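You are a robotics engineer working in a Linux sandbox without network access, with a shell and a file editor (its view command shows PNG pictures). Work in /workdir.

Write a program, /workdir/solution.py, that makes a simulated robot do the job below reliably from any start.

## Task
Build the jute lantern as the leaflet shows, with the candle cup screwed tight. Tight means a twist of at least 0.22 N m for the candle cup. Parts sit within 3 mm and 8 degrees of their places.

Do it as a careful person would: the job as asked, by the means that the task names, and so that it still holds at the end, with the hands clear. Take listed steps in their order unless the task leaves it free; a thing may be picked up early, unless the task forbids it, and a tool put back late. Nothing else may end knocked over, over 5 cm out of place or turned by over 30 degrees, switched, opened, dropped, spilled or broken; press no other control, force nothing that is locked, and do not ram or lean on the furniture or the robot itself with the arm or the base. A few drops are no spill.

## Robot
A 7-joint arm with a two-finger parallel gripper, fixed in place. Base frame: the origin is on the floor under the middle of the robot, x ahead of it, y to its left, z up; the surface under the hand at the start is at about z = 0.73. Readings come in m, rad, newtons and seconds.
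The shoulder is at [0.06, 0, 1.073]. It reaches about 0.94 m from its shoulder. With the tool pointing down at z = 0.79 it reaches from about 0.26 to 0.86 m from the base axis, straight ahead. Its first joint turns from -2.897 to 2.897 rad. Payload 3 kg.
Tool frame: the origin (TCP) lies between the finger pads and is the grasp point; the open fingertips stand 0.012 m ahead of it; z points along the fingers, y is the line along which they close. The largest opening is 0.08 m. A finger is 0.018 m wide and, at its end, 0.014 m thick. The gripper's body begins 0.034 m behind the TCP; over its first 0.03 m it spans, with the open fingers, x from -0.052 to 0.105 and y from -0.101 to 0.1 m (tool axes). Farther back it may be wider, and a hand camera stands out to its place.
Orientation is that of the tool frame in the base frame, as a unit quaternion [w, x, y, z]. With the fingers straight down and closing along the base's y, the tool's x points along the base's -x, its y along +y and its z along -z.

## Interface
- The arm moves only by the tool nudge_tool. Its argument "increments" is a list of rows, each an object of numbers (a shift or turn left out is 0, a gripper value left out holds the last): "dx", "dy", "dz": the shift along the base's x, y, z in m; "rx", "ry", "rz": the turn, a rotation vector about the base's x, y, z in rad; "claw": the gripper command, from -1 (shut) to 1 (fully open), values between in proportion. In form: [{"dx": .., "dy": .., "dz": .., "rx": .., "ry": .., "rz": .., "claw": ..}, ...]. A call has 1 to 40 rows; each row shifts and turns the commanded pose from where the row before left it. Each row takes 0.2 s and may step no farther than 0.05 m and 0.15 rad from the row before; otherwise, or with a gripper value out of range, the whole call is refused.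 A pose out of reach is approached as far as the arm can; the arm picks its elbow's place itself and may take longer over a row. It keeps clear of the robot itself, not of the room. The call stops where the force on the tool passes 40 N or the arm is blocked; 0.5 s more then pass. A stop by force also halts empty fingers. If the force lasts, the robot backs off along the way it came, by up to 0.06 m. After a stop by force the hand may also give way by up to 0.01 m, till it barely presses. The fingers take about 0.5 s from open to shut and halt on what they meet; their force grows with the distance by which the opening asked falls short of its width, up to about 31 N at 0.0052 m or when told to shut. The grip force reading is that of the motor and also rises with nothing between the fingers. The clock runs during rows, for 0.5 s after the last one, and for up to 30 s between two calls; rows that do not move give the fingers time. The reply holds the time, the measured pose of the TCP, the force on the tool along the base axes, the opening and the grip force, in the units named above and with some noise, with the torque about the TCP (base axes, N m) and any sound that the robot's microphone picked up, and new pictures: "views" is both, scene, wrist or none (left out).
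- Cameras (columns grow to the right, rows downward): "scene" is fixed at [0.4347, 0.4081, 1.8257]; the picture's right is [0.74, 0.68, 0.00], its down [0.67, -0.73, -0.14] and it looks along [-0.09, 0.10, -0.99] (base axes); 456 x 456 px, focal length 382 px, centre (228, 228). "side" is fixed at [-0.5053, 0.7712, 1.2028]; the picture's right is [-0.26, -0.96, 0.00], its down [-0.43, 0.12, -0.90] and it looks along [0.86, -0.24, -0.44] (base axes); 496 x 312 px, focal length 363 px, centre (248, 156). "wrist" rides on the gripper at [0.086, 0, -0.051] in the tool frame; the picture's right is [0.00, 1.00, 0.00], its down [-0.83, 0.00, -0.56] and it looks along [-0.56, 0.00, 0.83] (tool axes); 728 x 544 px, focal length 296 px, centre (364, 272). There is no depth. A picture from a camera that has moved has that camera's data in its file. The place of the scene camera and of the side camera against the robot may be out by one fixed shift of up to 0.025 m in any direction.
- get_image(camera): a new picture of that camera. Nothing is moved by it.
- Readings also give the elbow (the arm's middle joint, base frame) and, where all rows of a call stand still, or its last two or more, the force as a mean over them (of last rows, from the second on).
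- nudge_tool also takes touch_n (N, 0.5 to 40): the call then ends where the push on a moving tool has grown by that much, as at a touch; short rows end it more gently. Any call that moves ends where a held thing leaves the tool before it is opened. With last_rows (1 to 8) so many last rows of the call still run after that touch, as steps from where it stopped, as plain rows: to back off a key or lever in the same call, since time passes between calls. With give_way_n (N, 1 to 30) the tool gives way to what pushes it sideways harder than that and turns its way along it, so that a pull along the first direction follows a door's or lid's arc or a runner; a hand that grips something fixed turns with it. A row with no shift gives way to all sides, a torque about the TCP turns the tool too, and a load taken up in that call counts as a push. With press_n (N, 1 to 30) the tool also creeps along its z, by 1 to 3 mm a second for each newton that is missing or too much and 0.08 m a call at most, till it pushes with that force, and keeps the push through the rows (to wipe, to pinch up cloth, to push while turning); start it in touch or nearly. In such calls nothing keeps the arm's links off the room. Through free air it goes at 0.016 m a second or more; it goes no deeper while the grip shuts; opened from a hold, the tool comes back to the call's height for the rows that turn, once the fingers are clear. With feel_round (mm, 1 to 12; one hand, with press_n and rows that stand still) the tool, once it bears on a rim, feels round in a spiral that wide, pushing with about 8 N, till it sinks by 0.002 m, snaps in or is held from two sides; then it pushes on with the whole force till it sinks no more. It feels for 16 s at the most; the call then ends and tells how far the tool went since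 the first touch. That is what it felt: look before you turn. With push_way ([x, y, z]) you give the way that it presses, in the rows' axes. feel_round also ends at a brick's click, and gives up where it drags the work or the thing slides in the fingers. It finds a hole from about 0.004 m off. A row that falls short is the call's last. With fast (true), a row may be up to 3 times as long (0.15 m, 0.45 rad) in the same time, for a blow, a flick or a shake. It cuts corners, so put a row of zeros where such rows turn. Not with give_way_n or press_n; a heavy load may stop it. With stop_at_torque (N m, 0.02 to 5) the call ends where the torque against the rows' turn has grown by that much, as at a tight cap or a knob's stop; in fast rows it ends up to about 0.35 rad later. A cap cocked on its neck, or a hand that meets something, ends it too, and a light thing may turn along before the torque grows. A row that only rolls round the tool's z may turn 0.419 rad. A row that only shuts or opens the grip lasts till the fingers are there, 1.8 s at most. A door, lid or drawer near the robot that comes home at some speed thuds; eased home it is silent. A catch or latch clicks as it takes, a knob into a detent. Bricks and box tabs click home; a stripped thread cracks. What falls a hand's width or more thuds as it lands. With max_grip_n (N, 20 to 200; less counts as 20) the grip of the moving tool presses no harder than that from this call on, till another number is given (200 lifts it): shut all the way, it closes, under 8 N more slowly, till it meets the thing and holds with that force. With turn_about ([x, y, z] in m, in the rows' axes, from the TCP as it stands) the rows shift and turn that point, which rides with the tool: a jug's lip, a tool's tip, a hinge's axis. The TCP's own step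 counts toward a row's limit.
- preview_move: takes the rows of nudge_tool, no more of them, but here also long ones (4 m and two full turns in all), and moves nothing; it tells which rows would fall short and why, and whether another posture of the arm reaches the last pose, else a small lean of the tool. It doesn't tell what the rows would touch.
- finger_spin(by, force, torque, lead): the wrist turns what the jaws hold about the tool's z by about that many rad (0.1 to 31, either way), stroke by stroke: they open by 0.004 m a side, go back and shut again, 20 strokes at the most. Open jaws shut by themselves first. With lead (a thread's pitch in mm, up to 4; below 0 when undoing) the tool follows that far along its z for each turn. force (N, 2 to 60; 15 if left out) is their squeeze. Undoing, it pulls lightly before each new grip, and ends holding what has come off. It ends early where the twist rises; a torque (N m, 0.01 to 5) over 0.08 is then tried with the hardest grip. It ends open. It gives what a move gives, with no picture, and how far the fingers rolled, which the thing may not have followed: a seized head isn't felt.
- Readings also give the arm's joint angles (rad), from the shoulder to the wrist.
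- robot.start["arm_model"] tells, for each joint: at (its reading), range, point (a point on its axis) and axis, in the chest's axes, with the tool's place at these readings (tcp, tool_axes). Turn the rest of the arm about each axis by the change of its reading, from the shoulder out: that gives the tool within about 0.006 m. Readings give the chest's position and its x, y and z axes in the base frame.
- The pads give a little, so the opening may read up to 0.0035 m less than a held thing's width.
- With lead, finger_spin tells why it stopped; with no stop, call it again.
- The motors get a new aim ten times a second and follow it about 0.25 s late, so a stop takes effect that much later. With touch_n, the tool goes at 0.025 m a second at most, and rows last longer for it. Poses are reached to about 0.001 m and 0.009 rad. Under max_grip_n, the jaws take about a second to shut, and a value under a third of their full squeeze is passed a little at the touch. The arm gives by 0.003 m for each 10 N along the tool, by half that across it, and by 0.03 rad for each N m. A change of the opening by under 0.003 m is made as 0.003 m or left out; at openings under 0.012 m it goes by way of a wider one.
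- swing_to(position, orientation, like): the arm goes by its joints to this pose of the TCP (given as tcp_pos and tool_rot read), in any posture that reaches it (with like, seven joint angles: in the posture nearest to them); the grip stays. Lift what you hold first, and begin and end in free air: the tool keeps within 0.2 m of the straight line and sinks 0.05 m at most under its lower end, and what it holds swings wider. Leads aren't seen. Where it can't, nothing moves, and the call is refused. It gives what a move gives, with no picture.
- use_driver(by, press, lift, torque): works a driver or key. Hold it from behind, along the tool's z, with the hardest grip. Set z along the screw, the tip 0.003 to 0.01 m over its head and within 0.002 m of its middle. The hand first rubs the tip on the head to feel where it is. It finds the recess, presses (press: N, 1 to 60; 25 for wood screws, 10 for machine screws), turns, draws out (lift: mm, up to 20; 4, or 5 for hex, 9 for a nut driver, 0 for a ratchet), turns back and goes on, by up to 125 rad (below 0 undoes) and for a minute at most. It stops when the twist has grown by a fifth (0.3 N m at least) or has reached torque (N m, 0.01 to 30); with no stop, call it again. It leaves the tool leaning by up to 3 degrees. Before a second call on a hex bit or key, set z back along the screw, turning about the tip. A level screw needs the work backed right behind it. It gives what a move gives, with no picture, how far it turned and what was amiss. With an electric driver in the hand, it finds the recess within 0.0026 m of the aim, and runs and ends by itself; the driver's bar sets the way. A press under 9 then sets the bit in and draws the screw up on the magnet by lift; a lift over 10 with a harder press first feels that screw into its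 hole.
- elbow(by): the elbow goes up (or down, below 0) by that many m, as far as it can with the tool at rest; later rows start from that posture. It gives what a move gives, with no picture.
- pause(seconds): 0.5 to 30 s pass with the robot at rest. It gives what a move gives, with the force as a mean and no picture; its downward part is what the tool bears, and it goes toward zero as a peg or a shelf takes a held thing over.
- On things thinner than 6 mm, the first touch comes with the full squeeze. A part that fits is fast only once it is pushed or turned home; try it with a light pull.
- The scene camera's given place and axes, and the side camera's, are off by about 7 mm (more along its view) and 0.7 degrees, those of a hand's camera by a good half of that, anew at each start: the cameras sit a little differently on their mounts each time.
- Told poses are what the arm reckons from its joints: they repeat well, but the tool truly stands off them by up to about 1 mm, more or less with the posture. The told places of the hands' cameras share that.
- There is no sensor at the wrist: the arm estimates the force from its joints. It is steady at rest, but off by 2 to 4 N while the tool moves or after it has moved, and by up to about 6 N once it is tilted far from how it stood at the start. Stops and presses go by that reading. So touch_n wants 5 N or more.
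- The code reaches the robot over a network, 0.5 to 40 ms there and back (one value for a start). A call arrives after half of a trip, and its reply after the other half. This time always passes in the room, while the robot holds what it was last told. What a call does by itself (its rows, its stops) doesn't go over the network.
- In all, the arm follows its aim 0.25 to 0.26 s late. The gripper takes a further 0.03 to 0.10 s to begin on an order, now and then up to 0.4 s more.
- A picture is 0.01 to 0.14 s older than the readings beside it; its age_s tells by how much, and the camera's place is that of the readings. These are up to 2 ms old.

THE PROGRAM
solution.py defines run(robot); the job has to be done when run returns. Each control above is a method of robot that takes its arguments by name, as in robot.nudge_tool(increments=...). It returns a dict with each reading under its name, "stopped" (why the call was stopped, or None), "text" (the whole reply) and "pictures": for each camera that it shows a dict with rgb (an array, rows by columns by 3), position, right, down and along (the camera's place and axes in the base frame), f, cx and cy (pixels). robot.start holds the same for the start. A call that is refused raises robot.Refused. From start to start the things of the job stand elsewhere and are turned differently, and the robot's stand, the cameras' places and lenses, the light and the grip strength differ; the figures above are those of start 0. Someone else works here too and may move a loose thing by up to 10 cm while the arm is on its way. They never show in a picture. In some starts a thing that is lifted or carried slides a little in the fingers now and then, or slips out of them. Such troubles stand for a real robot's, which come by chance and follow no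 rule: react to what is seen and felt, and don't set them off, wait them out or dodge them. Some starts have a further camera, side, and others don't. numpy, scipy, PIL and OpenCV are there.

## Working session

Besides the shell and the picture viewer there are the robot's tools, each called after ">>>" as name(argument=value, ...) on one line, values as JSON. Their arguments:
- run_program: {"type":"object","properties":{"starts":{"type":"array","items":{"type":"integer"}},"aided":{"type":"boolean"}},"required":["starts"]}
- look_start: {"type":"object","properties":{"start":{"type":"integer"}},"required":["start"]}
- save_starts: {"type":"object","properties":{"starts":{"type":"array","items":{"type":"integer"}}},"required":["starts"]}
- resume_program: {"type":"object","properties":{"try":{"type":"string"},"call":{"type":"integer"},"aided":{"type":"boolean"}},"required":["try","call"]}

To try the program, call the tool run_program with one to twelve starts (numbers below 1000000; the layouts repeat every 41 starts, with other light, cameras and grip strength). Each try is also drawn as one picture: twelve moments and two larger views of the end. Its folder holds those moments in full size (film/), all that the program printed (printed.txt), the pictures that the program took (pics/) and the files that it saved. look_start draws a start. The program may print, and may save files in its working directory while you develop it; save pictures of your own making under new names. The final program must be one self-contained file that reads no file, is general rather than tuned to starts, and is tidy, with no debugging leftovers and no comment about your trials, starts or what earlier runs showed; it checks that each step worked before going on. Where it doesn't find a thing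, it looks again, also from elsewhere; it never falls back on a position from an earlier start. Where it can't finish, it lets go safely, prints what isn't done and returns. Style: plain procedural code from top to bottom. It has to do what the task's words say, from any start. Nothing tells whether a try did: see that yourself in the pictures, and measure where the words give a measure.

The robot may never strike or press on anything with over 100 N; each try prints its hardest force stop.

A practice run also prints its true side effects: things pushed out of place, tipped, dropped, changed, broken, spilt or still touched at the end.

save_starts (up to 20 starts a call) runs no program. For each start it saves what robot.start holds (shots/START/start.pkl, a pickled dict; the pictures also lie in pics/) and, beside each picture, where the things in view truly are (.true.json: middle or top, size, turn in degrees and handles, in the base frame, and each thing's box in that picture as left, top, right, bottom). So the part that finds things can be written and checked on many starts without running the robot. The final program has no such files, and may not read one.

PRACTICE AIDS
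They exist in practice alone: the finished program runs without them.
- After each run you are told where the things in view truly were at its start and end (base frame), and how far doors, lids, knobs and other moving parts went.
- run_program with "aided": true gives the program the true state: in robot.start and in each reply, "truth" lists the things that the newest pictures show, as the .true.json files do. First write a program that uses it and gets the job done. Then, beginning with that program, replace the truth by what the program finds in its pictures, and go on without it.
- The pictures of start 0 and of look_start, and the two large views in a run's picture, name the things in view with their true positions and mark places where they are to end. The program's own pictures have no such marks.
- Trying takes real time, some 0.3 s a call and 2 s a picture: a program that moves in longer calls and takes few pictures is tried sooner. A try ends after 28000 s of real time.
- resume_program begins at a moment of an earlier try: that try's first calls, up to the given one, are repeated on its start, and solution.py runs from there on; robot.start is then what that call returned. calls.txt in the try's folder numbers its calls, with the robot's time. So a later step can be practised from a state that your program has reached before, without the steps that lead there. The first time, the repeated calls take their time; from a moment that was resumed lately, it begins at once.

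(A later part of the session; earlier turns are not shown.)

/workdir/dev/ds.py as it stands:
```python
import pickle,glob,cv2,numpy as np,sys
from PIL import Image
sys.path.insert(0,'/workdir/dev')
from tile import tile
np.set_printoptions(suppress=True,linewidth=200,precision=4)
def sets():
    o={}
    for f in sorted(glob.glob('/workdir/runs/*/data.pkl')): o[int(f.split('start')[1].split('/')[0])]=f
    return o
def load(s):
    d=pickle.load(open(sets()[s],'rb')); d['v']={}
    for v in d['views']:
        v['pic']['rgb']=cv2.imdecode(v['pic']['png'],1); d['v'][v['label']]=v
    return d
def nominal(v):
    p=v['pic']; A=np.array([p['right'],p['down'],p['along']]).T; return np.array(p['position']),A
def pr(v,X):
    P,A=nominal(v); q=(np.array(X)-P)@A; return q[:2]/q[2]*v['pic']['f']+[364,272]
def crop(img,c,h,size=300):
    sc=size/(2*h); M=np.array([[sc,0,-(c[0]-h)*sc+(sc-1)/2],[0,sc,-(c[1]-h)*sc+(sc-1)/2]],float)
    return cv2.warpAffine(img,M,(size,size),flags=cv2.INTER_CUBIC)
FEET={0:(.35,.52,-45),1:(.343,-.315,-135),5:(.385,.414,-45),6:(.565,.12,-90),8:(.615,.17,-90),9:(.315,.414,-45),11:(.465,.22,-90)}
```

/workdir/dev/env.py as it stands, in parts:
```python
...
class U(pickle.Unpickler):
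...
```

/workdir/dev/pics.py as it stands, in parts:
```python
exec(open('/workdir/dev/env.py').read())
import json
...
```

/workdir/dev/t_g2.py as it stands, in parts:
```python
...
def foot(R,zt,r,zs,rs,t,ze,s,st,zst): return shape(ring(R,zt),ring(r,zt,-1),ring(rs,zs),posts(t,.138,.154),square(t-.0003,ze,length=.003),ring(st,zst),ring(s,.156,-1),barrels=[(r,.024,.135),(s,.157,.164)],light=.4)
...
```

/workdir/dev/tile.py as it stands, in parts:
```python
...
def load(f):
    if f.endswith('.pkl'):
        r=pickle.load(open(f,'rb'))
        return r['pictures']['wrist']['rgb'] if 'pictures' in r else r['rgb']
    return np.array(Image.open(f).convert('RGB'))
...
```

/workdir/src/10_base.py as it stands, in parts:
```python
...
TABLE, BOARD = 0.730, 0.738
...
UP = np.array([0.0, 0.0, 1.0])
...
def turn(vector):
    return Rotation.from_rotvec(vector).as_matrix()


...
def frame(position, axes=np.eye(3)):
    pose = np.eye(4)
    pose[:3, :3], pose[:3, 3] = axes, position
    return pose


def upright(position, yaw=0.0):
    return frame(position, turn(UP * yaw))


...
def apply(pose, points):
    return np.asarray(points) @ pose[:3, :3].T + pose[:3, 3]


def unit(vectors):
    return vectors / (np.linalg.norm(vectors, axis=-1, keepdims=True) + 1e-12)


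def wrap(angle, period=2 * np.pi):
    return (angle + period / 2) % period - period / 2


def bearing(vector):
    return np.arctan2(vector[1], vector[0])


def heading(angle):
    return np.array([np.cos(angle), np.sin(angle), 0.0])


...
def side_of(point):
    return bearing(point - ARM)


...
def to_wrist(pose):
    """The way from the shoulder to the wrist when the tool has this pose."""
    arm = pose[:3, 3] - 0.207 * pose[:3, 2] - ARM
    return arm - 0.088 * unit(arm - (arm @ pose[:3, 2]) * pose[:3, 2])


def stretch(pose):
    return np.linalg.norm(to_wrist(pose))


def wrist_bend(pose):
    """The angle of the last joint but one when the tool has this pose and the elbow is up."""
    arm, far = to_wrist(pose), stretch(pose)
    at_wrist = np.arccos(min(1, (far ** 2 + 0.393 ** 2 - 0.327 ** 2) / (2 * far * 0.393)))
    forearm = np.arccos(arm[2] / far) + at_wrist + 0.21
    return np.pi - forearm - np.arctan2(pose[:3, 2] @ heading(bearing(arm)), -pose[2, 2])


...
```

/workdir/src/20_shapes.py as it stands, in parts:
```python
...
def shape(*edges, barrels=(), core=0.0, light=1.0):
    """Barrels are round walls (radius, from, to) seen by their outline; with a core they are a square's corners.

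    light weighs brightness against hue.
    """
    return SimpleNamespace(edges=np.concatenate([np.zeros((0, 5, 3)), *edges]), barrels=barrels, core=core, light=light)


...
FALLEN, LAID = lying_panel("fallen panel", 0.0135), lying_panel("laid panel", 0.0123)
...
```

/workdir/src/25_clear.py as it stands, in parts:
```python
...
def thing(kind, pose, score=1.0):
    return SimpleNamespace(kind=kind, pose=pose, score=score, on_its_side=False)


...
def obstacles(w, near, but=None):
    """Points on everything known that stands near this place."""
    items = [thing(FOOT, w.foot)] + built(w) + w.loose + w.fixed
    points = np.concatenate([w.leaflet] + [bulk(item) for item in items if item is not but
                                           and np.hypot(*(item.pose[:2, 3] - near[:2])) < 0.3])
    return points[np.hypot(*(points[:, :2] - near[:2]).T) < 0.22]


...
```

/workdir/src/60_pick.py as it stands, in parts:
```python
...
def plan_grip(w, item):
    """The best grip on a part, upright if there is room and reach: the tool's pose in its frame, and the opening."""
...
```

View /tmp/a.png

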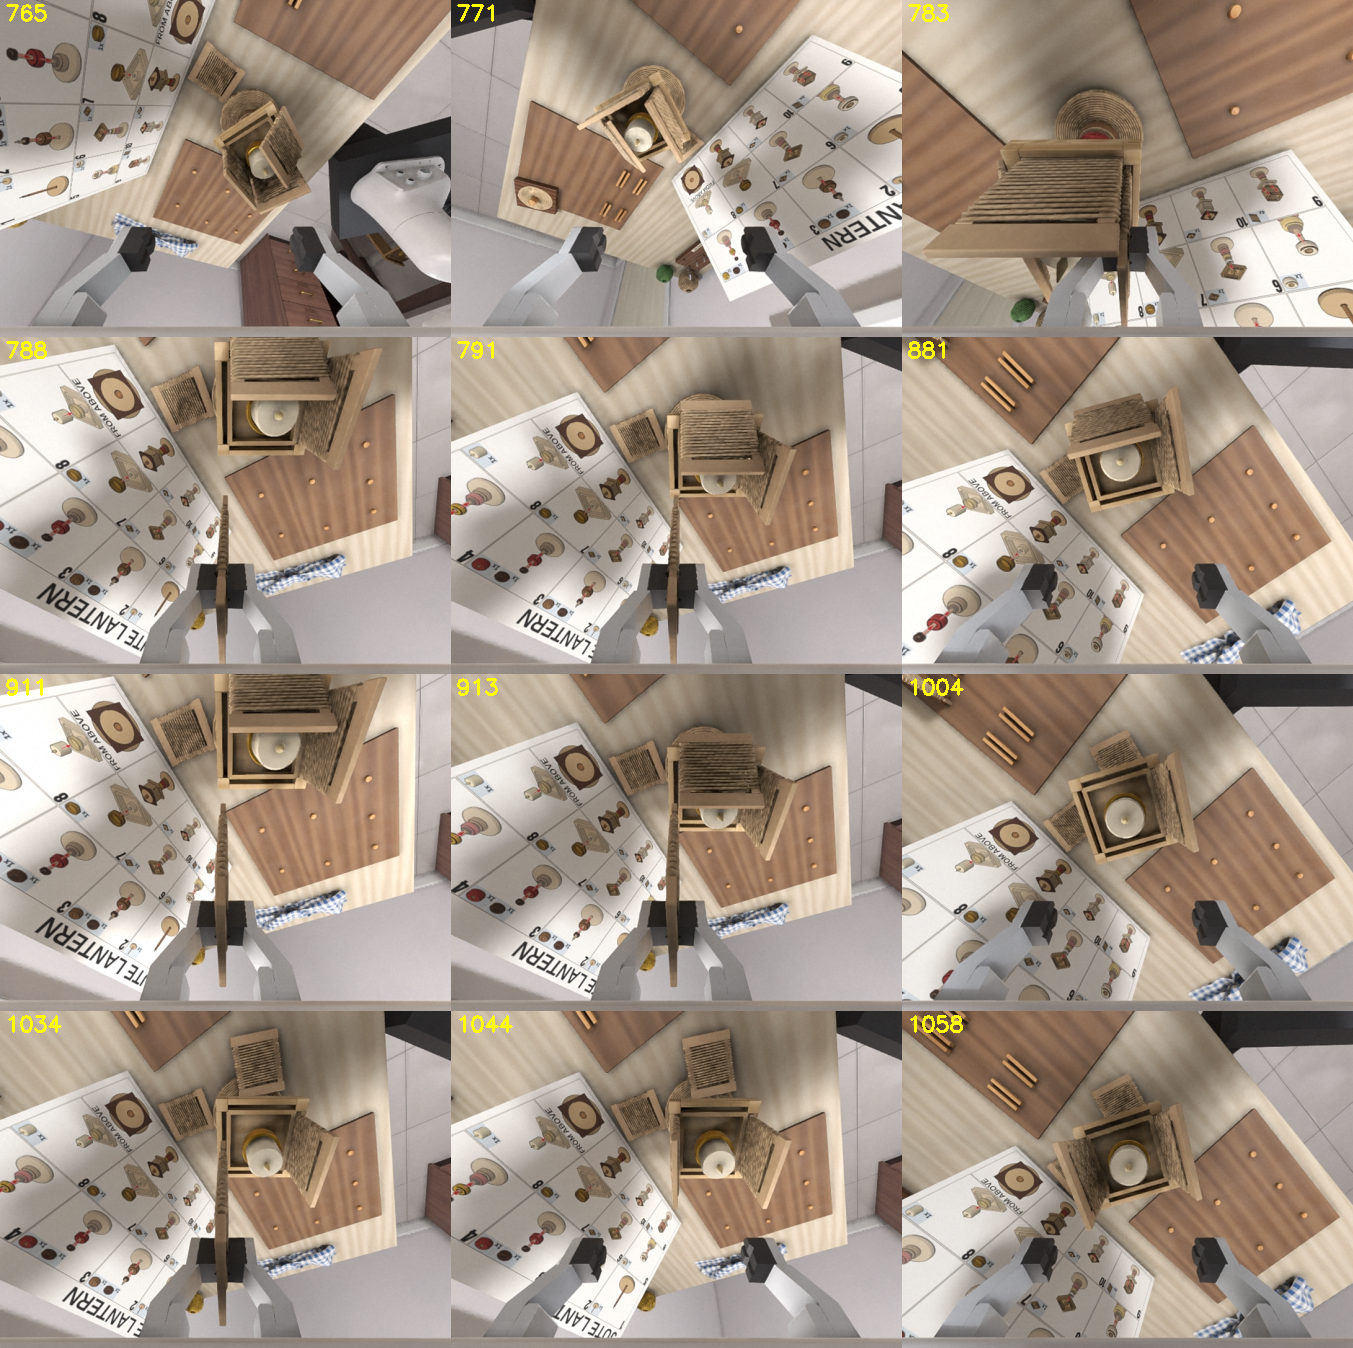

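```bash
cd /workdir && cat src/20_shapes.py | sed -n 1,200p; cat dev/env.py; cat dev/debug.py; cat dev/x_drop2.py; ls shots | head -50 | tr '\n' ' '; python3 -c "
import pickle,numpy as np
d=pickle.load(open('shots/1/start.pkl','rb')); print(d.keys()); 
import pprint; pprint.pprint(d['arm_model'],width=200); print(d['joint angles'], d['pictures'].keys())"
```

```text
# ---------------------------------------------------------------- shapes
# An edge sample is a row of five vectors: its point, the edge's direction, the normals of the two faces that
# meet there, and the side on which it is darker (zero if that depends on the background).

def ring(radius, z, face=1, wall=1, dark=0):
    """The rim of a round face that looks up (face 1) or down; wall -1 is a hole's; dark -1 is darker inside."""
    angles = np.linspace(0, 2 * np.pi, int(np.clip(radius * 3000, 20, 80)), endpoint=False)
    out = np.c_[np.cos(angles), np.sin(angles), 0 * angles]
    return np.stack([out * radius + UP * z, np.cross(UP, out), out * 0 + UP * face, out * wall, out * dark], 1)


def line(start, end, first, second, dark=(0, 0, 0)):
    start, end = np.array(start, float), np.array(end, float)
    count = int(np.clip(np.linalg.norm(end - start) / 0.003, 4, 24))
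    shares = (np.arange(count) + 0.75) / (count + 0.5)
    return np.array([[start + (end - start) * share, unit(end - start), first, second, dark] for share in shares])


def around(edges, count=4):
    """The edges, repeated evenly round the vertical."""
    return np.concatenate([edges @ turn(UP * 2 * np.pi * k / count).T for k in range(count)])


def square(half, z, face=1, wall=1, dark=0, length=None):
    length = length or half
    return around(line([half, -length, z], [half, length, z], UP * face, [wall, 0, 0], [dark, 0, 0]))


def shape(*edges, barrels=(), core=0.0, light=1.0):
    """Barrels are round walls (radius, from, to) seen by their outline; with a core they are a square's corners.

    light weighs brightness against hue.
    """
    return SimpleNamespace(edges=np.concatenate([np.zeros((0, 5, 3)), *edges]), barrels=barrels, core=core, light=light)


def patch(inner, outer, z):
    """Points spread over a level ring."""
    angles, radii = np.arange(90) * 2.4, np.linspace(inner, outer, 90)
    return np.c_[radii * np.cos(angles), radii * np.sin(angles), 0 * radii + z]


def part(name, form, face, height, radius, paint, hue, grip=0.0, width=0.0, period=0.0, squeezes=(), give=0.0075,
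         in_hand=None):
    """A part has its origin under its middle. face is the height of the edges that show best from above.

    paint are points that show its hue, which is counted from the foot's. It is held at the height grip, where it
    is width wide; the opening may then read less by give. squeezes are how far under its width the fingers are
    told to close, if not all the way. period is its symmetry (0: round). in_hand is its shape between the
    fingers, if it looks different there.
    """
    return SimpleNamespace(name=name, form=form, face=face, height=height, radius=radius, paint=paint,
                           hue=np.array(hue), grip=grip, width=width, period=period, squeezes=squeezes or (width,),
                           give=give, in_hand=in_hand or form)


def drum(colour, radius, height, hue):
    """A drum is squeezed only a little, so that its hole stays round."""
    form = shape(ring(HOLE, height, wall=-1, dark=-1), ring(radius - 0.002, height), ring(radius - 0.0002, 0.0024, -1),
                 barrels=[(radius - 0.0002, 0.0024, height - 0.0024)])
    return part(colour + " drum", form, height, height, radius, patch(0.01, radius - 0.0025, height), hue,
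                height - 0.001, 2 * radius, squeezes=(0.006, 0.007, 0.005, 0.008))


def panel_form(thick, end_weight):
    half, top, edges = 0.0378, 0.09, []
    for side in (-1, 1):
        edges.append(line([-half, side * thick, top], [half, side * thick, top], UP, [0, side, 0]))
        edges += [line([side * half, -thick, z], [side * half, thick, z], face, [side, 0, 0])
                  for z, face in ((top, UP), (0, -UP))] * end_weight
        for face in (-1, 1):
            for low, high in ((0, 0.012), (0.081, top)):
                corner = np.array([side * half, face * thick, 0])
                edges.append(line(corner + UP * low, corner + UP * high, [side, 0, 0], [0, face, 0]))
    return shape(*edges)


def lying_panel(name, grip):
    """A panel on its face, with its rails across x. Held by its edges, it gives and is narrower."""
    z = 0.006
    edges = [line([0.045, -0.038, z], [0.045, 0.038, z], UP, [1, 0, 0]),
             line([0.031, -0.028, z], [0.031, 0.028, z], UP, [-1, 0, 0], [-1, 0, 0]),
             line([-0.031, 0.028, z], [0.031, 0.028, z], UP, [0, -1, 0], [0, -1, 0])[::2]]
    edges += [line([0.031, side * 0.038, z], [0.045, side * 0.038, z], UP, [0, side, 0]) for side in (-1, 1)] * 2
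    held = [line([x, -0.027, z], [x, 0.027, z], UP, [1, 0, 0]) for x in (0.031, 0.045)]
    held += [line([0.032, side * 0.0312, z], [0.045, side * 0.0312, z], UP, [0, side, 0]) for side in (-1, 1)] * 6
    return part(name, shape(around(np.concatenate(edges), 2)), z, 0.007, 0.045, patch(0, 0.03, z), (0, -0.03),
                grip, 0.076, np.pi, squeezes=(0.018,), give=0.017, in_hand=shape(around(np.concatenate(held), 2)))


def floor_form():
    ends = [line([0.0405, side * 0.0386, RIM], [0.0455, side * 0.0386, RIM], UP, [0, -side, 0], [0, -side, 0])
            for side in (-1, 1)]
    return shape(square(0.052, RIM), square(0.04585, RIM, wall=-1, dark=-1, length=0.037),
                 square(0.0402, RIM, dark=1, length=0.034), square(0.035, RIM, wall=-1, dark=-1),
                 around(np.concatenate(ends)), ring(0.0139, 0.02),
                 square(0.0044, 0.02, wall=-1, dark=-1, length=0.0035))


HOLE, RIM, SLOT = 0.0075, 0.018, 0.043
BASE, SHOULDER, TENON, STUD = 0.024, 0.136, 0.156, 0.166
THREAD = 4 * 2 * np.pi

FOOT = part("foot", shape(ring(0.0647, 0.022), ring(0.0069, 0.022, -1), ring(0.0061, SHOULDER), ring(0.0021, STUD),
                          barrels=[(0.0069, BASE, SHOULDER - 0.001), (0.0029, TENON + 0.001, STUD - 0.002)], light=0.4),
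            0.022, STUD, 0.065, patch(0.035, 0.06, 0.022), (0, 0))
SQUARE = shape(barrels=[(0.0003, SHOULDER + 0.002, TENON - 0.001)], core=0.0037)
CORE = shape(ring(0.0218, TENON + 0.024), ring(0.0174, TENON + 0.0515, dark=1))
BROWN = drum("brown", 0.029, 0.022, (0.05, 0.02))
RED = drum("red", 0.026, 0.022, (0.21, -0.04))
YELLOW = drum("yellow", 0.023, 0.020, (0.02, 0.17))
WHITE = drum("white", 0.020, 0.018, (-0.05, -0.09))
DISC = part("walnut disc", shape(ring(HOLE, 0.01, wall=-1, dark=-1), ring(0.014, 0.01), ring(0.016, 0.008),
                                 ring(0.016, 0.002, -1), barrels=[(0.016, 0.002, 0.008)]),
            0.01, 0.01, 0.016, patch(0.009, 0.013, 0.01), (0.07, -0.11), 0.0135, 0.032)
FLOOR = part("floor", floor_form(), RIM, 0.02, 0.052, patch(0.017, 0.033, 0.008), (0.01, 0.03),
             0.0215, 0.028, np.pi / 2)
CUP = part("candle cup", shape(ring(0.0187, 0.024, wall=-1), ring(0.0218, 0.024), ring(0.0216, 0.008, -1),
                               barrels=[(0.0217, 0.008, 0.023)]),
           0.024, 0.024, 0.022, patch(0.004, 0.021, 0.024), (0.16, 0.88), 0.02, 0.044)
CANDLE = part("candle", shape(ring(0.0174, 0.04), ring(0.0179, 0.003, -1), barrels=[(0.0179, 0.004, 0.039)]),
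              0.04, 0.053, 0.018, patch(0.007, 0.016, 0.04), (-0.1, -0.12), 0.034, 0.036)
PANEL = part("panel", panel_form(0.0025, 1), 0.09, 0.09, 0.038, np.linspace([-0.035, 0, 0.09], [0.035, 0, 0.09], 30),
             (0.01, -0.01), 0.075, 0.007, np.pi, give=0.0035, in_hand=panel_form(0.002, 3))
FALLEN, LAID = lying_panel("fallen panel", 0.0135), lying_panel("laid panel", 0.0123)
ROOF = part("roof", shape(square(0.054, 0.013), square(0.054, 0, -1), ring(0.0455, 0.016, dark=1), ring(0.006, 0.036),
                          barrels=[(0.01, 0.023, 0.033)]),
            0.015, 0.036, 0.054, patch(0.02, 0.042, 0.016), (0.01, 0.01), 0.032, 0.02, np.pi / 2)
PEG = part("peg", shape(ring(0.0055, 0.011, dark=1), barrels=[(0.006, 0, 0.01)]), 0.011, 0.011, 0.006,
           patch(0, 0.004, 0.011), (0.1, 0.08))
RINGS = [BROWN, DISC, RED, DISC, YELLOW, DISC, WHITE]
PARTS = RINGS + [FLOOR, CUP, CANDLE] + [PANEL] * 4 + [ROOF]
import glob,sys
sys.path.insert(0,'/workdir/dev')
from ds import *
for _f in sorted(glob.glob('/workdir/src/*.py')): exec(compile(open(_f).read(),_f,'exec'))
NOM=frame([0.0861,0,-0.0525],np.array([[0,1,0],[-0.8269,0,-0.5624],[-0.5624,0,0.8269]]).T)
_u,_,_vt=np.linalg.svd(NOM[:3,:3]); NOM[:3,:3]=_u@_vt
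def mk(v,mount=NOM): return make_view(SimpleNamespace(tool=v['tool'],width=v['width'],mount=mount,told_mount=NOM),v['pic'])
import os
MOUNTS=pickle.load(open('/workdir/dev/mounts.pkl','rb')) if os.path.exists('/workdir/dev/mounts.pkl') else {}
def kind(t):
    n=t['name']
    if 'drum' in n: return {58:'brown',52:'red',46:'yellow',40:'white'}[round(t['size'][0]*1000)] if round(t['size'][0]*1000) in(58,52,46,40) else 'drum?'
    for k in('disc','floor','cup','candle','panel','roof'):
        if k in n: return k
def partviews(kinds,starts=None):
    for s in starts or sorted(sets()):
        d=load(s)
        for k,t in enumerate(d['parts']):
            if kind(t) in kinds:
                V=[mk(d['v']['part%s%d'%(a,k)],MOUNTS[s]) for a in 'AB']
                if np.linalg.norm(V[1].tool[:2,3]-t['centre'][:2])<.005: yield s,t,V

def overlay(view,form,pose,size=400,h=None,c=None,show=True):
    pts,px,n,dark=outline(view,form,pose)
    if not len(px): return np.zeros((size,size,3),np.uint8)
    if c is None: c=(px.min(0)+px.max(0))/2
    if h is None: h=(px.max(0)-px.min(0)).max()/2*1.15+6
    img=view.rgb.copy(); img[view.free==0]*=0.75
    im=crop(np.clip(img*min(2.0,150/max(40,crop(img,c,h,20).mean())),0,255).astype(np.uint8),c,h,size); sc=size/(2*h)
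    off,cl=nearest_edges(view,form,px,n,dark,1)
    for p,o,k in zip(px,off,cl):
        q=(p-c+h)*sc+(sc-1)/2
        if show: cv2.circle(im,tuple((q*16).astype(int).tolist()),14,(0,255,0) if k>.3 and abs(o)<.7 else (255,0,0) if k>.3 else (0,100,255),-1,cv2.LINE_AA,4)
    return im

import io
KINDS = {k.name: k for k in (FOOT, BROWN, RED, YELLOW, WHITE, DISC, FLOOR, CUP, CANDLE, PANEL, ROOF, PEG, FALLEN, LAID)}
class U(pickle.Unpickler):
    def persistent_load(s, n): return KINDS[n]
class runviews:
    def __init__(s,r): s.raw=[None]+pickle.load(open('/workdir/runs/%s/dev.pkl'%r,'rb'))['views']
    def __len__(s): return len(s.raw)
    def by(s,*names): return [i for i,d in enumerate(s.raw) if d and d['by'] in names]
    def w(s,i): return SimpleNamespace(**U(io.BytesIO(s.raw[i]['state'])).load())
    def __getitem__(s,i):
        d=s.raw[i]; v=SimpleNamespace(**d); v.rgb=cv2.imdecode(d['jpg'],1).astype(np.float32); v.free=cv2.imdecode(d['free'],0)
        v.w=s.w(i); v.camera=v.tool@v.w.mount; return v
def u8(a): return a.clip(0,255).astype(np.uint8)
def mm(v): return np.round(np.array(v) * 1000, 1).tolist()


# ================================================================ development hooks
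import pickle, base64, time, zlib, traceback
np.set_printoptions(suppress=True, linewidth=200, precision=4)
D = SimpleNamespace(calls=0, torques=[], views=[], log=open('log.txt', 'w'), truth={}, fits=[], t0=time.time())
KINDS = {k.name: k for k in (FOOT, BROWN, RED, YELLOW, WHITE, DISC, FLOOR, CUP, CANDLE, PANEL, ROOF, PEG, FALLEN, LAID)}
def mm(v): return np.round(np.array(v) * 1000, 1).tolist()
def log(*a):
    print(f'[{D.calls} v{len(D.views)}]', *a, file=D.log); D.log.flush()
class P(pickle.Pickler):
    def persistent_id(s, o):
        if isinstance(o, SimpleNamespace) and hasattr(o, 'paint') and KINDS.get(o.name) is o: return o.name
class U(pickle.Unpickler):
    def persistent_load(s, n): return KINDS[n]
def dumps(o):
    import io; b = io.BytesIO(); P(b).dump(o); return b.getvalue()
def loads(b):
    import io; return U(io.BytesIO(b)).load()
def state(w): return dumps({k: v for k, v in vars(w).items() if k not in ('robot', 'reply')})
class Counting:
    def __init__(s, r): s.r = r; s.start = r.start; s.Refused = r.Refused
    def __getattr__(s, n):
        f = getattr(s.r, n)
        def g(**k):
            D.calls += 1; r = f(**k)
            if 'ft_torque' in r: D.torques.append(r['ft_torque'][2])
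            if r.get('heard'): log('HEARD', r['heard'])
            if n != 'nudge_tool' and 'tcp_pos' in r: log(n, k if n != 'swing_to' else '', r['stopped'], r['tcp_pos'], r.get('fingers rolled'), np.round(r['joint angles'], 2))
            elif r['stopped'] and 'stop_at_torque' not in k: log('  stop', r['stopped'][:60] if 'changed by' not in r['stopped'] else '', r['tcp_pos'], r['force'], r['grip_width'])
            if r.get('truth') and r.get('pictures'): D.truth = r['truth']['things'] if isinstance(r['truth'], dict) else r['truth']
            return r
        return g
_snap = snap
def snap(w):
    v = _snap(w)
    D.views.append(dict(jpg=cv2.imencode('.png', v.rgb.astype(np.uint8))[1], tool=v.tool, camera=v.camera, f=v.f, centre=v.centre,
                        free=cv2.imencode('.png', v.free)[1], width=w.width, by=traceback.extract_stack()[-2].name, state=state(w), truth=D.truth, call=D.calls))
    return v
_fit = fit
def fit(*a, **k):
    r = _fit(*a, **k); D.fits.append(r); return r
_like = likeness
def likeness(*a):
    D.like = _like(*a); return D.like
def near(name, p):
    T = [t for t in D.truth if name.split()[-1] in t['name']]
    if not T: return None
    t = min(T, key=lambda t: np.linalg.norm(np.array(t['centre']) - p))
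    return t
def err(kind, pose):
    c = apply(pose, UP * kind.height / 2); t = near(kind.name, c)
    if not t: return ''
    return 'err %s yaw %.1f' % (mm(c - t['centre']), np.degrees(wrap(yaw_of(pose[:3, :3]) - np.radians(t['yaw']), kind.period or 1e-9)))
def hook(name, after=None, before=None):
    f = globals()[name]
    def g(w, *a, **k):
        b = before(w, *a) if before else None
        try: r = f(w, *a, **k)
        except Trouble as e:
            log('TROUBLE in', name, e, 'last fit', round(D.fits[-1][1], 2) if D.fits else ''); raise
        if after and after(w, r, b, *a): log(name, after(w, r, b, *a))
        return r
    globals()[name] = g
E_ = lambda n=1: 'e=%.2f' % max(f[1] for f in D.fits[-n:])
hook('get_bearings', lambda w, r, b, k: f"{E_()} foot {mm(w.foot[:3,3])} mount {mm((np.linalg.inv(w.told_mount)@w.mount)[:3,3])} depth {np.degrees(bearing(w.depth)):.1f} leaflet {len(w.leaflet)}")
hook('survey', lambda w, r, b, k: '' if b == D.calls else ' '.join(f"{i.kind.name.split()[0] if 'drum' in i.kind.name else i.kind.name.split()[-1]}{np.round(i.pose[:2,3]*1000).astype(int).tolist()}".replace(' ','')+'%d'%(100*i.score) for i in w.loose), lambda w, k: D.calls)
hook('examine', lambda w, r, b, i: f"{i.kind.name} e={i.score:.2f} at {mm(i.pose[:3,3])} lean {np.degrees(np.linalg.norm(lean_of(i.pose[:3,2]))):.1f} {'SIDE ' * i.on_its_side}{err(i.kind,i.pose)} pitch {np.degrees(np.arccos(min(1,-r[0][2,2]))):.0f} open {r[1]:.3f} wrist {wrist_angle(w.tool):.1f} hold {mm(r[0][2,3])} room {mm(clearance(i.pose@r[0],r[1],obstacles(w,i.pose[:3,3],but=i)))}")
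hook('take', lambda w, r, b, k: f"{E_()} bias {mm(w.held.bias[:3,3])} width {mm(w.width)} f {w.reply['finger_force']} inhand {mm(w.held.pose[:3,3])} j {np.round(w.reply['joint angles'],1)}")
def _cg(w, r, b, v):
    best = max(D.fits[b[1]:], key=lambda e: e[1]); s = np.linalg.inv(v.tool) @ best[0] @ w.held.bias; k = w.held.kind
    return f"e={best[1]:.2f} n={len(D.fits)-b[1]} slide {mm(apply(s,UP*k.face)-apply(b[0],UP*k.face))} twist {np.degrees(turn_of(s[:3,:3]@b[0][:3,:3].T)).round(1)} {err(k,v.tool@w.held.pose)}"
hook('check_grip', _cg, lambda w, v: (w.held.pose.copy(), len(D.fits)))
hook('locate', lambda w, r, b, v: '' if D.views[-1]['by'] == 'wring_cup' and D.views[-2]['by'] == 'wring_cup' else f"{E_(5 if len(w.built) > 7 else 1)} top {mm(apply(w.foot,UP*TENON))} moved {mm(apply(w.foot,UP*TENON)-apply(b,UP*TENON))} yaw {np.degrees(yaw_of(w.foot[:3,:3])):.1f} lean {np.degrees(lean_of(w.foot[:3,2])[:2]).round(2)}", lambda w, v: w.foot.copy())
hook('measure_tenon', lambda w, r, b: f"yaw {np.degrees(yaw_of(w.foot[:3,:3])):.1f} true {(near('foot',w.foot[:3,3]) or {}).get('yaw')}")
hook('insert', lambda w, r, b, g, *a: f"calls {D.calls-b} off {mm(w.tool[:3,3]-g[:3,3])} F {w.reply['force']}", lambda w, *a: D.calls)
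hook('is_seated', lambda w, r, b, k, s, *a: f"{r} {k.name} views {len(D.views)-b} like {D.like:.2f} {E_()} off {mm(apply(D.fits[-1][0],UP*k.face)-apply(w.foot@s,UP*k.face))} {err(k,w.foot@s)} t={w.reply['t']:.0f} real={time.time()-D.t0:.0f}", lambda w, *a: len(D.views))
hook('wring_cup', lambda w, r, b, s: f"{r} turned {np.degrees(b[0]-yaw_of(w.foot[:3,:3])):.1f} T {np.round(D.torques[b[1]:][-12:-1],2).tolist()} {[(t['name'][-4:],t['yaw']) for t in D.truth if t['name'][-4:] in (' cup','loor','foot')]} j {np.round(w.reply['joint angles'],1)}", lambda w, s: (s, len(D.torques)))
hook('find_lantern_again', lambda w, r, b: f'{mm(w.foot[:3,3])}')
hook('set_down', lambda w, r, b, *a: f"{mm(r[:3,3])} F {w.reply['force']} j {np.round(w.reply['joint angles'],1)}")
hook('rummage', lambda w, r, b, v, k, *a: f"{k.name} " + ' '.join('%.2f@%s lean %.0f' % (i.score, mm(i.pose[:3,3]), np.degrees(np.linalg.norm(lean_of(i.pose[:3,2])))) for i in sorted(r, key=lambda i: -i.score)[:1]) + ' .')
STATES = {}
def _step(f):
    def g(w, kind):
        STATES[D.calls] = state(w); log('=====', w.found + len(w.built) + w.tight, kind.name); return f(w, kind)
    return g
STEPS = [(v, k, _step(globals()[f.__name__])) for v, k, f in STEPS]
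_run = run
def run(robot):
    robot = Counting(robot)
    try:
        if 'RESUME' in globals():
            D.calls = RESUME[0]; w = SimpleNamespace(**loads(zlib.decompress(base64.b64decode(RESUME[1]))), robot=robot); w.found = True; w.tight = getattr(w, 'tight', getattr(w, 'done', 0) > 10); [setattr(i, 'on_its_side', False) for i in w.loose + w.taken]; take_reply(w, robot.start); w.taken = getattr(w, 'taken', []); w.spun = getattr(w, 'spun', 0.0)
            globals().get('experiment', build)(w)
        else: _run(robot)
    except Exception: print(traceback.format_exc()[-100:]); log(traceback.format_exc()[-100:] if 'Trouble' in traceback.format_exc()[-150:] else traceback.format_exc()[-900:])
    finally: pickle.dump(dict(views=D.views, states=STATES), open('dev.pkl', 'wb'))
hook('grip', lambda w, r, b, o: f"to {mm(o)} width {mm(r)} f {w.reply['finger_force']} F {w.reply['force']}" if o < 0.002 and (r > 0.06 or r < 0.002) else '')
hook('stuck_on_lantern', lambda w, r, b, *a: f'{len(r)} .')
hook('follow', lambda w, r, b, p, *a: f"SHORT {mm(w.tool[:3,3]-p[-1][:3,3])} at {mm(w.tool[:3,3])} j {np.round(w.reply['joint angles'],2)} " if not w.reply['stopped'] and (r or np.linalg.norm(w.tool[:3,3]-p[-1][:3,3]) > 0.004) else '')
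hook('leaning_panels', lambda w, r, b: f"views {len(D.views) - b} leaning {len(r)} tilts {[t['tilt'] for t in D.truth if 'panel' in t['name']]}", lambda w: len(D.views))
hook('roof_offset', lambda w, r, b, p: f"{mm(r)} {E_()} {[(t['name'][-5:], t['centre']) for t in D.truth if t['name'][-4:] in ('roof', 'loor')]}")
hook('look_into', lambda w, r, b: f"{E_()} seen {mm((D.fits[-1][0]-b)[:3,3])} moved {mm((w.foot-b)[:3,3])}", lambda w: w.foot.copy())

# ---- practice only: lets the held part go at a chosen row of the carry
D.drop = None
_getattr = Counting.__getattr__
def _inj(s, n):
    g = _getattr(s, n)
    if n != 'nudge_tool': return g
    def h(**k):
        if D.drop is not None and getattr(D, 'w', None) and D.w.held:
            rows = k['increments']
            if D.drop < len(rows):
                rows = [dict(r) for r in rows[:D.drop + 3]]; rows[D.drop]['claw'] = claw(min(0.08, D.w.held.width + 0.012)); k['increments'] = rows + [{}] * 2
                log('INJECT', D.w.held.kind.name, 'row', D.drop, mm(D.w.tool[:3, 3])); D.drop = None; D.w.held.width = 1.0
            else: D.drop -= len(rows)
        return g(**k)
    return h
Counting.__getattr__ = _inj
def brief(t): return t and f"{t['name'][-6:]} {t['centre']} yaw {t['yaw']} tilt {t['tilt']} z {t['foot_top_z']}"
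def shortcut(w):
    """bearings, floor, cup, candle without the drums"""
    global shows
    D.w = w
    see_through(w, FOOT, STEPS[0][2]); h = BASE
    for k in RINGS: w.built.append(thing(k, upright(UP * h))); h += k.height
    _s = shows; shows = lambda w, v, k, p: k is WHITE or _s(w, v, k, p)
    for w.done in (8, 9, 10, 11): see_through(w, *STEPS[w.done][1:])
    w.done = 12
def build(w):
    shortcut(w)
    dice = np.random.default_rng(int(abs(w.foot[0, 3]) * 1e5))
    for n in range(4):
        D.drop = int(dice.integers(10, 42))
        try: STEPS[12][2](w, PANEL)
        except Trouble as e:
            w.held = None; free_hand(w); before = w.tool[:3, 3].copy()
            look_down(w, before, 0.8, 0.42)
            T = [t for t in D.truth if 'panel' in t['name'] and (t['tilt'] > 3 or t['centre'][2] > 0.79)]
            log('DROPPED', ' | '.join(brief(t) for t in T))
            T = [t for t in T if all(np.linalg.norm(np.array(t['centre']) - c) > 0.01 for c in getattr(D, 'seen', []))]
            for t in T[:1]:
                D.seen = getattr(D, 'seen', []) + [np.array(t['centre'])]
                look_down(w, np.array(t['centre']), 2.0); look_down(w, np.array(t['centre']), 0.3, 0.27)
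    STATES[D.calls] = state(w); log('===== end', mm(w.foot[:3, 3]))
    w.done = len(STEPS)
0 1 10 11 12 13 14 15 16 17 18 19 2 3 4 5 6 7 8 9 dict_keys(['stopped', 'text', 't', 'tcp_pos', 'tool_rot', 'force', 'ft_torque', 'grip_width', 'finger_force', 'joint angles', 'elbow', 'chest position', 'chest axes', 'pictures', 'arm_model'])
{'at': [-0.22218, -0.4393, -0.1885, 2.5234, -0.09163, 1.05261, -0.34662],
 'axis': [[0.0, 0.0, 1.0], [0.2203, 0.9754, 0.0], [-0.4148, 0.0937, 0.9051], [0.3818, 0.9208, 0.0797], [0.8167, -0.2958, -0.4955], [0.3406, 0.9402, 0.0001], [-0.0002, 0.0002, -1.0]],
 'point': [[0.06, 0.0, 0.0], [0.06, 0.0, 0.0], [-0.0711, 0.0296, 0.286], [-0.0029, -0.0016, 0.3205], [0.3464, -0.1362, 0.2015], [0.3464, -0.1362, 0.2015], [0.4291, -0.1661, 0.0945]],
 'range': [[-2.86234, 2.86234], [-1.72788, 1.72788], [-2.86234, 2.86234], [0.10472, 3.03687], [-2.86234, 2.86234], [-0.57596, 3.12414], [-3.64774, 2.07694]],
 'slides': [False, False, False, False, False, False, False],
 'tcp': [0.4291, -0.1661, -0.0055],
 'tool_axes': [[-1.0, 0.001, 0.0002], [0.001, 1.0, 0.0002], [-0.0002, 0.0002, -1.0]]}
[-0.222, -0.44, -0.188, 2.524, -0.093, 1.052, -0.347] dict_keys(['scene', 'wrist', 'side'])
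```

```bash
cd /workdir && cat > dev/t_wrist.py <<'E'
exec(open('/workdir/dev/env.py').read())
tiles=[]
for s in (1,2,3,5,6,8,9,12):
    d=pickle.load(open(f'shots/{s}/start.pkl','rb')); m=d['arm_model']
    ch=np.array(d['chest position']); p6=np.array(m['point'][5])+ch; a6=np.array(m['axis'][5]); z=np.array(m['axis'][6])
    out=np.cross(z,a6); out*=np.sign(out@(np.array(m['tcp'])+ch-p6))
    for cam in ('scene','side'):
        if cam not in d['pictures']: continue
        P=d['pictures'][cam]; A=np.array([P['right'],P['down'],P['along']])
        def pr(X):
            q=(np.array(X)-P['position'])@A.T; return q[...,:2]/q[...,2:]*P['f']+[P['cx'],P['cy']]
        c=pr(p6+out*0.03); depth=(p6-P['position'])@A[2]; h=0.22/depth*P['f']; S=330
        if not(0<c[0]<P['rgb'].shape[1] and 0<c[1]<P['rgb'].shape[0]): continue
        M=np.array([[S/2/h,0,S/2-c[0]*S/2/h],[0,S/2/h,S/2-c[1]*S/2/h]])
        im=cv2.warpAffine(np.array(P['rgb'])[:,:,::-1].copy(),M,(S,S),flags=cv2.INTER_CUBIC)
        for k in np.arange(-0.1,0.151,0.05):
            pts=[p6+a6*k+0.045*(np.cos(t)*out+np.sin(t)*z) for t in np.linspace(0,6.28,30)]
            q=pr(pts)@M[:,:2].T+M[:,2]
            cv2.polylines(im,[q.astype(np.int32)],True,(0,255,0) if abs(k)<1e-6 else (0,0,255) if k>0 else (255,0,0),1)
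        cv2.putText(im,f'{s}{cam}',(3,15),0,.5,(0,255,255),1); tiles.append(im)
tiles=tiles[:8]
while len(tiles)%4: tiles.append(0*tiles[0])
cv2.imwrite('/tmp/a.png',np.vstack([np.hstack(tiles[i:i+4]) for i in range(0,len(tiles),4)]))
E
python3 dev/t_wrist.py
```

```text
(no output)
```

View /tmp/a.png

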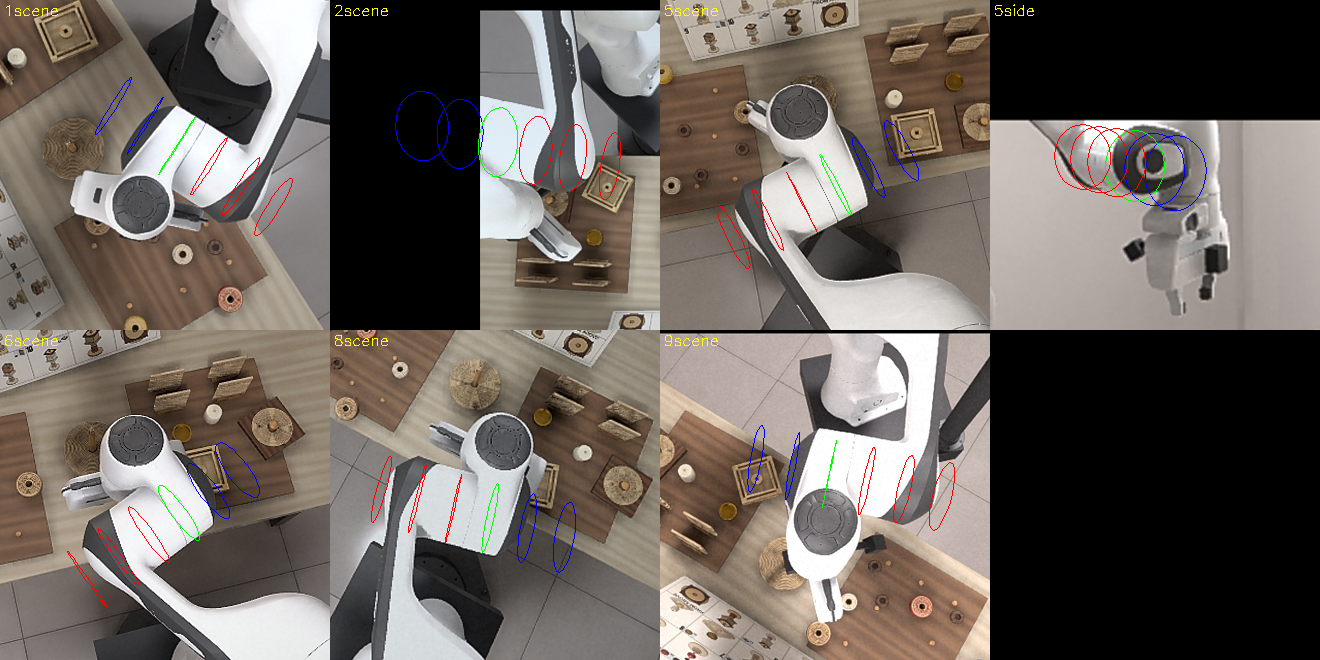

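```bash
cd /workdir && cat > dev/t_wrist2.py <<'E'
exec(open('/workdir/dev/env.py').read())
import re
np.set_printoptions(suppress=True,precision=2,linewidth=200)
d=pickle.load(open('shots/1/start.pkl','rb')); m=d['arm_model']; ch=np.array(d['chest position'])
def fk(q):
    T=np.eye(4); out=[]
    for a,p,ax,x in zip(m['at'],m['point'],m['axis'],q):
        p=np.array(p)+ch; out.append((apply(T,p),T[:3,:3]@ax))
        R=turn(np.array(ax)*(x-a)); T=T@frame(p-R@p,R)
    return T@frame(np.array(m['tcp'])+ch,np.array(m['tool_axes']).T),out
if __name__=='__main__':
  rows=[]
  for f in sorted(glob.glob('runs/*/log.txt')):
    for l in open(f):
        g=re.search(r' (take|set_down) .* j \[(.*)\]',l)
        if g:
            q=np.array(g.group(2).split(),float); T,J=fk(q); h=heading(side_of(T[:3,3])); left=np.cross(UP,h)
            lat=-T[:3,2]@left; rad=-T[:3,2]@h
            rows.append((lat,rad,wrist_bend(T),q[2],q[4],q[5],wrap(bearing(J[5][1])-bearing(left)),wrap(bearing(np.cross(to_wrist(T),T[:3,2]))-bearing(left)),f[5:8]))
  print(len(rows))
  up=np.array([r[:8] for r in rows if abs(r[0])<.12]); print('upright axis turn pct',np.percentile(up[:,6],[1,10,50,90,99]))
  seen=set()
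  for r in sorted(rows):
    k=tuple(np.round(r[:3],1))
    if abs(r[0])>.17 and k not in seen: seen.add(k); print(np.array(r[:8]),r[8])
E
python3 dev/t_wrist2.py; grep -l "panel slipped" runs/*/printed.txt | tr '\n' ' '; ls runs | wc -l
```

```text
859
upright axis turn pct [-0.65 -0.22  0.06  0.27  0.48]
[-0.7   0.23  1.16  0.3   0.6   1.2  -0.76 -0.34] 039
[-0.7   0.26  1.09  0.9   0.1   1.   -0.49 -0.41] 039
[-0.7   0.21  1.1   0.1   0.7   1.2  -0.82 -0.35] 039
[-0.68  0.08  0.66  0.4   0.7   0.8  -0.97 -0.49] 042
[-0.58  0.29  0.91  0.1   0.6   1.   -0.75 -0.37] 039
[-0.58  0.19  0.86 -0.    0.7   1.   -0.78 -0.33] 039
[-0.55  0.33  0.88  0.4   0.4   0.9  -0.62 -0.36] 060
[-0.52  0.44  1.14  0.    0.5   1.2  -0.59 -0.31] 061
[-0.5   0.44  1.04 -0.    0.5   1.1  -0.62 -0.31] 060
[-0.5   0.48  1.02 -0.4   0.7   1.2  -0.73 -0.34] 060
[-0.45  0.44  1.24  0.6  -0.    1.2  -0.22 -0.22] 039
[-0.44  0.41  0.99  0.3   0.3   1.   -0.45 -0.26] 060
[-0.42  0.14  0.51 -2.1  -0.6   0.6   0.17 -0.29] 060
[-0.41  0.47  1.23 -0.2   0.5   1.3  -0.49 -0.21] 061
[-0.41  0.47  1.04 -0.7   0.8   1.3  -0.71 -0.24] 060
[-0.39  0.58  1.15 -0.1   0.4   1.2  -0.47 -0.24] 060
[-0.38  0.19  1.29  0.1   0.3   1.3  -0.26 -0.13] 056
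[-0.35  0.48  1.01 -0.3   0.5   1.1  -0.51 -0.2 ] 061
[-0.34 -0.19 -0.08 -0.8   1.6   0.6  -1.44 -0.3 ] 060
[-0.34  0.59  1.12  0.5  -0.    1.1  -0.21 -0.21] 061
[-0.32  0.54  1.09 -0.7   0.7   1.3  -0.59 -0.19] 061
[-0.26 -0.13 -0.01 -0.1   1.3   0.3  -1.2  -0.21] 083
[-0.23 -0.14 -0.01 -0.2   1.3   0.3  -1.17 -0.18] 083
[-0.21  0.25  1.03 -0.3   0.5   1.1  -0.36 -0.09] 056
[-0.21  0.6   1.14 -0.7   0.6   1.3  -0.47 -0.12] 061
[-0.21 -0.36 -0.21 -0.4   1.7   0.3  -1.52 -0.15] 054
[-0.2   0.65  1.21  0.3  -0.    1.2  -0.12 -0.12] 061
[-0.2  -0.09  0.9   0.4  -0.1   0.9   0.01 -0.05] 043
[-0.19 -0.08  0.14  0.2   0.6   0.2  -0.59 -0.13] 083
[-0.19  0.24  1.09 -0.    0.2   1.1  -0.18 -0.07] 056
[-0.17  0.59  1.19 -0.1   0.2   1.2  -0.21 -0.09] 061
[-0.17  0.14  0.99 -0.    0.2   1.   -0.17 -0.07] 043
[ 0.18  0.06  0.5   0.3  -0.6   0.6   0.51  0.09] 043
[ 0.2  -0.17  0.58  0.3  -0.7   0.7   0.47  0.08] 081
[ 0.21 -0.19  0.23 -0.1  -0.6   0.3   0.56  0.11] 054
[ 0.21 -0.09  0.23 -0.1  -0.6   0.3   0.58  0.13] 062
[ 0.22  0.41  0.99 -0.1  -0.2   1.    0.25  0.1 ] 060
[ 0.23 -0.27  0.56  0.3  -0.8   0.7   0.47  0.11] 062
[ 0.24 -0.46  0.43  0.3  -0.9   0.6   0.48  0.1 ] 043
[ 0.24  0.65  1.19 -0.   -0.2   1.2   0.26  0.15] 061
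[ 0.24  0.29  0.9  -0.5  -0.1   0.9   0.18  0.1 ] 057
[ 0.25 -0.29 -0.11  0.4  -1.5   0.3   1.37  0.18] 060
[ 0.26  0.65  1.21 -0.2  -0.1   1.2   0.21  0.15] 061
[ 0.26 -0.08  0.67 -0.1  -0.3   0.7   0.29  0.11] 054
[ 0.27  0.24  0.91 -0.7  -0.    0.9   0.11  0.11] 061
[ 0.3   0.27  0.76  0.   -0.4   0.8   0.45  0.17] 061
[ 0.32  0.46  1.08  0.   -0.3   1.1   0.37  0.16] 061
[ 0.32  0.25  0.91 -0.6  -0.1   0.9   0.2   0.13] 061
[ 0.33  0.15  0.73  0.3  -0.5   0.8   0.52  0.15] 061
[ 0.34  0.29  0.98 -0.1  -0.3   1.    0.34  0.16] 066
[ 0.36  0.08  0.96  0.2  -0.4   1.    0.39  0.07] 061
[ 0.36  0.32  0.82  0.3  -0.5   0.9   0.55  0.2 ] 061
[ 0.36  0.23  0.73  0.1  -0.5   0.8   0.56  0.21] 061
[ 0.37  0.14  0.73 -0.1  -0.5   0.8   0.54  0.17] 061
[ 0.37  0.08  0.42  0.1  -0.8   0.6   0.81  0.24] 056
[ 0.43  0.17  0.79  0.4  -0.6   0.9   0.65  0.21] 061
[ 0.44 -0.01  0.46  0.4  -0.9   0.7   0.9   0.25] 060
[ 0.44  0.06  0.55  0.3  -0.9   0.8   0.87  0.26] 061
[ 0.48 -0.08  0.4   0.7  -1.    0.7   1.03  0.28] 060
[ 0.49 -0.37 -0.36  0.9  -1.9   0.9   1.79  0.56] 060
[ 0.5  -0.37 -0.32  0.4  -1.8   0.7   1.81  0.54] 060
[ 0.5  -0.35 -0.35  2.   -0.8  -0.2   1.39  0.6 ] 060
runs/036_start12/printed.txt runs/037_start12/printed.txt runs/054_start56/printed.txt runs/056_start46/printed.txt runs/057_start56/printed.txt runs/058_start46/printed.txt runs/061_start1/printed.txt runs/070_start26/printed.txt runs/085_start206/printed.txt 200
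```

```bash
cd /workdir && cat > dev/t_wrist3.py <<'E'
exec(open('/workdir/dev/env.py').read())
import multiprocessing as mp
np.set_printoptions(suppress=True,precision=3,linewidth=200)
def forearm_(pose):
    arm, far = to_wrist(pose), stretch(pose)
    slope = np.arccos(arm[2] / far) + np.arccos(min(1, (far ** 2 + 0.393 ** 2 - 0.327 ** 2) / (2 * far * 0.393))) + 0.21
    return np.cos(slope)*UP+np.sin(slope)*heading(bearing(arm))
def wroom(tool,points,swing=0):
    along=tool[:3,2]; left=turn(along*swing)@unit(np.cross(forearm_(tool),along)); out=np.cross(along,left)
    l=(points[points[:,2]>tool[2,3]+.05]-tool[:3,3])@np.c_[out,left,along]+[.088,-.0375,.207]
    return np.maximum(np.hypot(l[:,0],l[:,2])-.046,np.abs(l[:,1])-.0925).min(initial=.05)
old=crowding
def hard(tool,opening,points):
    r=min(wroom(tool,points,s) for s in (-.2,.2)); return max(old(tool,opening,points),30*max(0,.01-r)+130*max(0,.003-r))
def soft(tool,opening,points):
    return old(tool,opening,points)+sum(20*max(0,.008-wroom(tool,points,s)) for s in (-.25,0,.25))
def states():
    out=[]
    for f in sorted(glob.glob('runs/0[78]*/dev.pkl'))[::-1]:
        s=int(f.split('start')[1].split('/')[0])%41
        if s in [o[0] for o in out]: continue
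        try: S=pickle.load(open(f,'rb'))['states']
        except Exception: continue
        out.append((s,list(S.values())))
    return out
if not os.path.exists('/tmp/states.pkl'): pickle.dump(states(),open('/tmp/states.pkl','wb'))
ST=pickle.load(open('/tmp/states.pkl','rb'))
def W(b):
    w=SimpleNamespace(**U(io.BytesIO(b)).load()); return w
def job(i):
    global crowding
    s,bs=ST[i]; ws=[w for w in map(W,bs) if 10<=len(w.built)<=13]; dice=np.random.default_rng(i); res=[]
    if not ws: return res
    for k in range(8):
        w=ws[k%len(ws)]; fixed=w.fixed
        p=w.foot[:3,3]*[1,1,0]+heading(dice.uniform(0,6.28))*dice.uniform(.11,.2)
        on=abs((p-w.foot[:3,3])@np.cross(UP,w.depth))>.13
        if not -.14<(p-w.foot[:3,3])@w.depth<.12: continue
        item=thing(FALLEN,upright(p+UP*(BOARD if on else TABLE),dice.uniform(0,3.14))); row=[s,len(w.built)]
        pts=obstacles(w,item.pose[:3,3])
        for c in old,hard,soft:
            crowding=c; w.fixed=fixed
            try: h,o=plan_grip(w,item); row+=[wroom(item.pose@h,pts)]
            except Trouble: row+=[np.nan]
        res.append(row)
    return res
if __name__=='__main__':
    print(len(ST))
    with mp.Pool(os.cpu_count()) as p: R=np.array(sum(p.map(job,range(len(ST))),[]))
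    print(len(R))
    for k,n in enumerate(('old','hard','soft')): r=R[:,2+k]; print(n,'no room',np.isnan(r).sum(),'hit',(r<0).sum(),'deep',(r<-.01).sum())
E
nproc; time timeout 500 python3 dev/t_wrist3.py
```

```text
2
4
10
old no room 1 hit 2 deep 1
hard no room 1 hit 0 deep 0
soft no room 1 hit 0 deep 0
real	0m7.768s
user	0m11.187s
sys	0m0.375s
```

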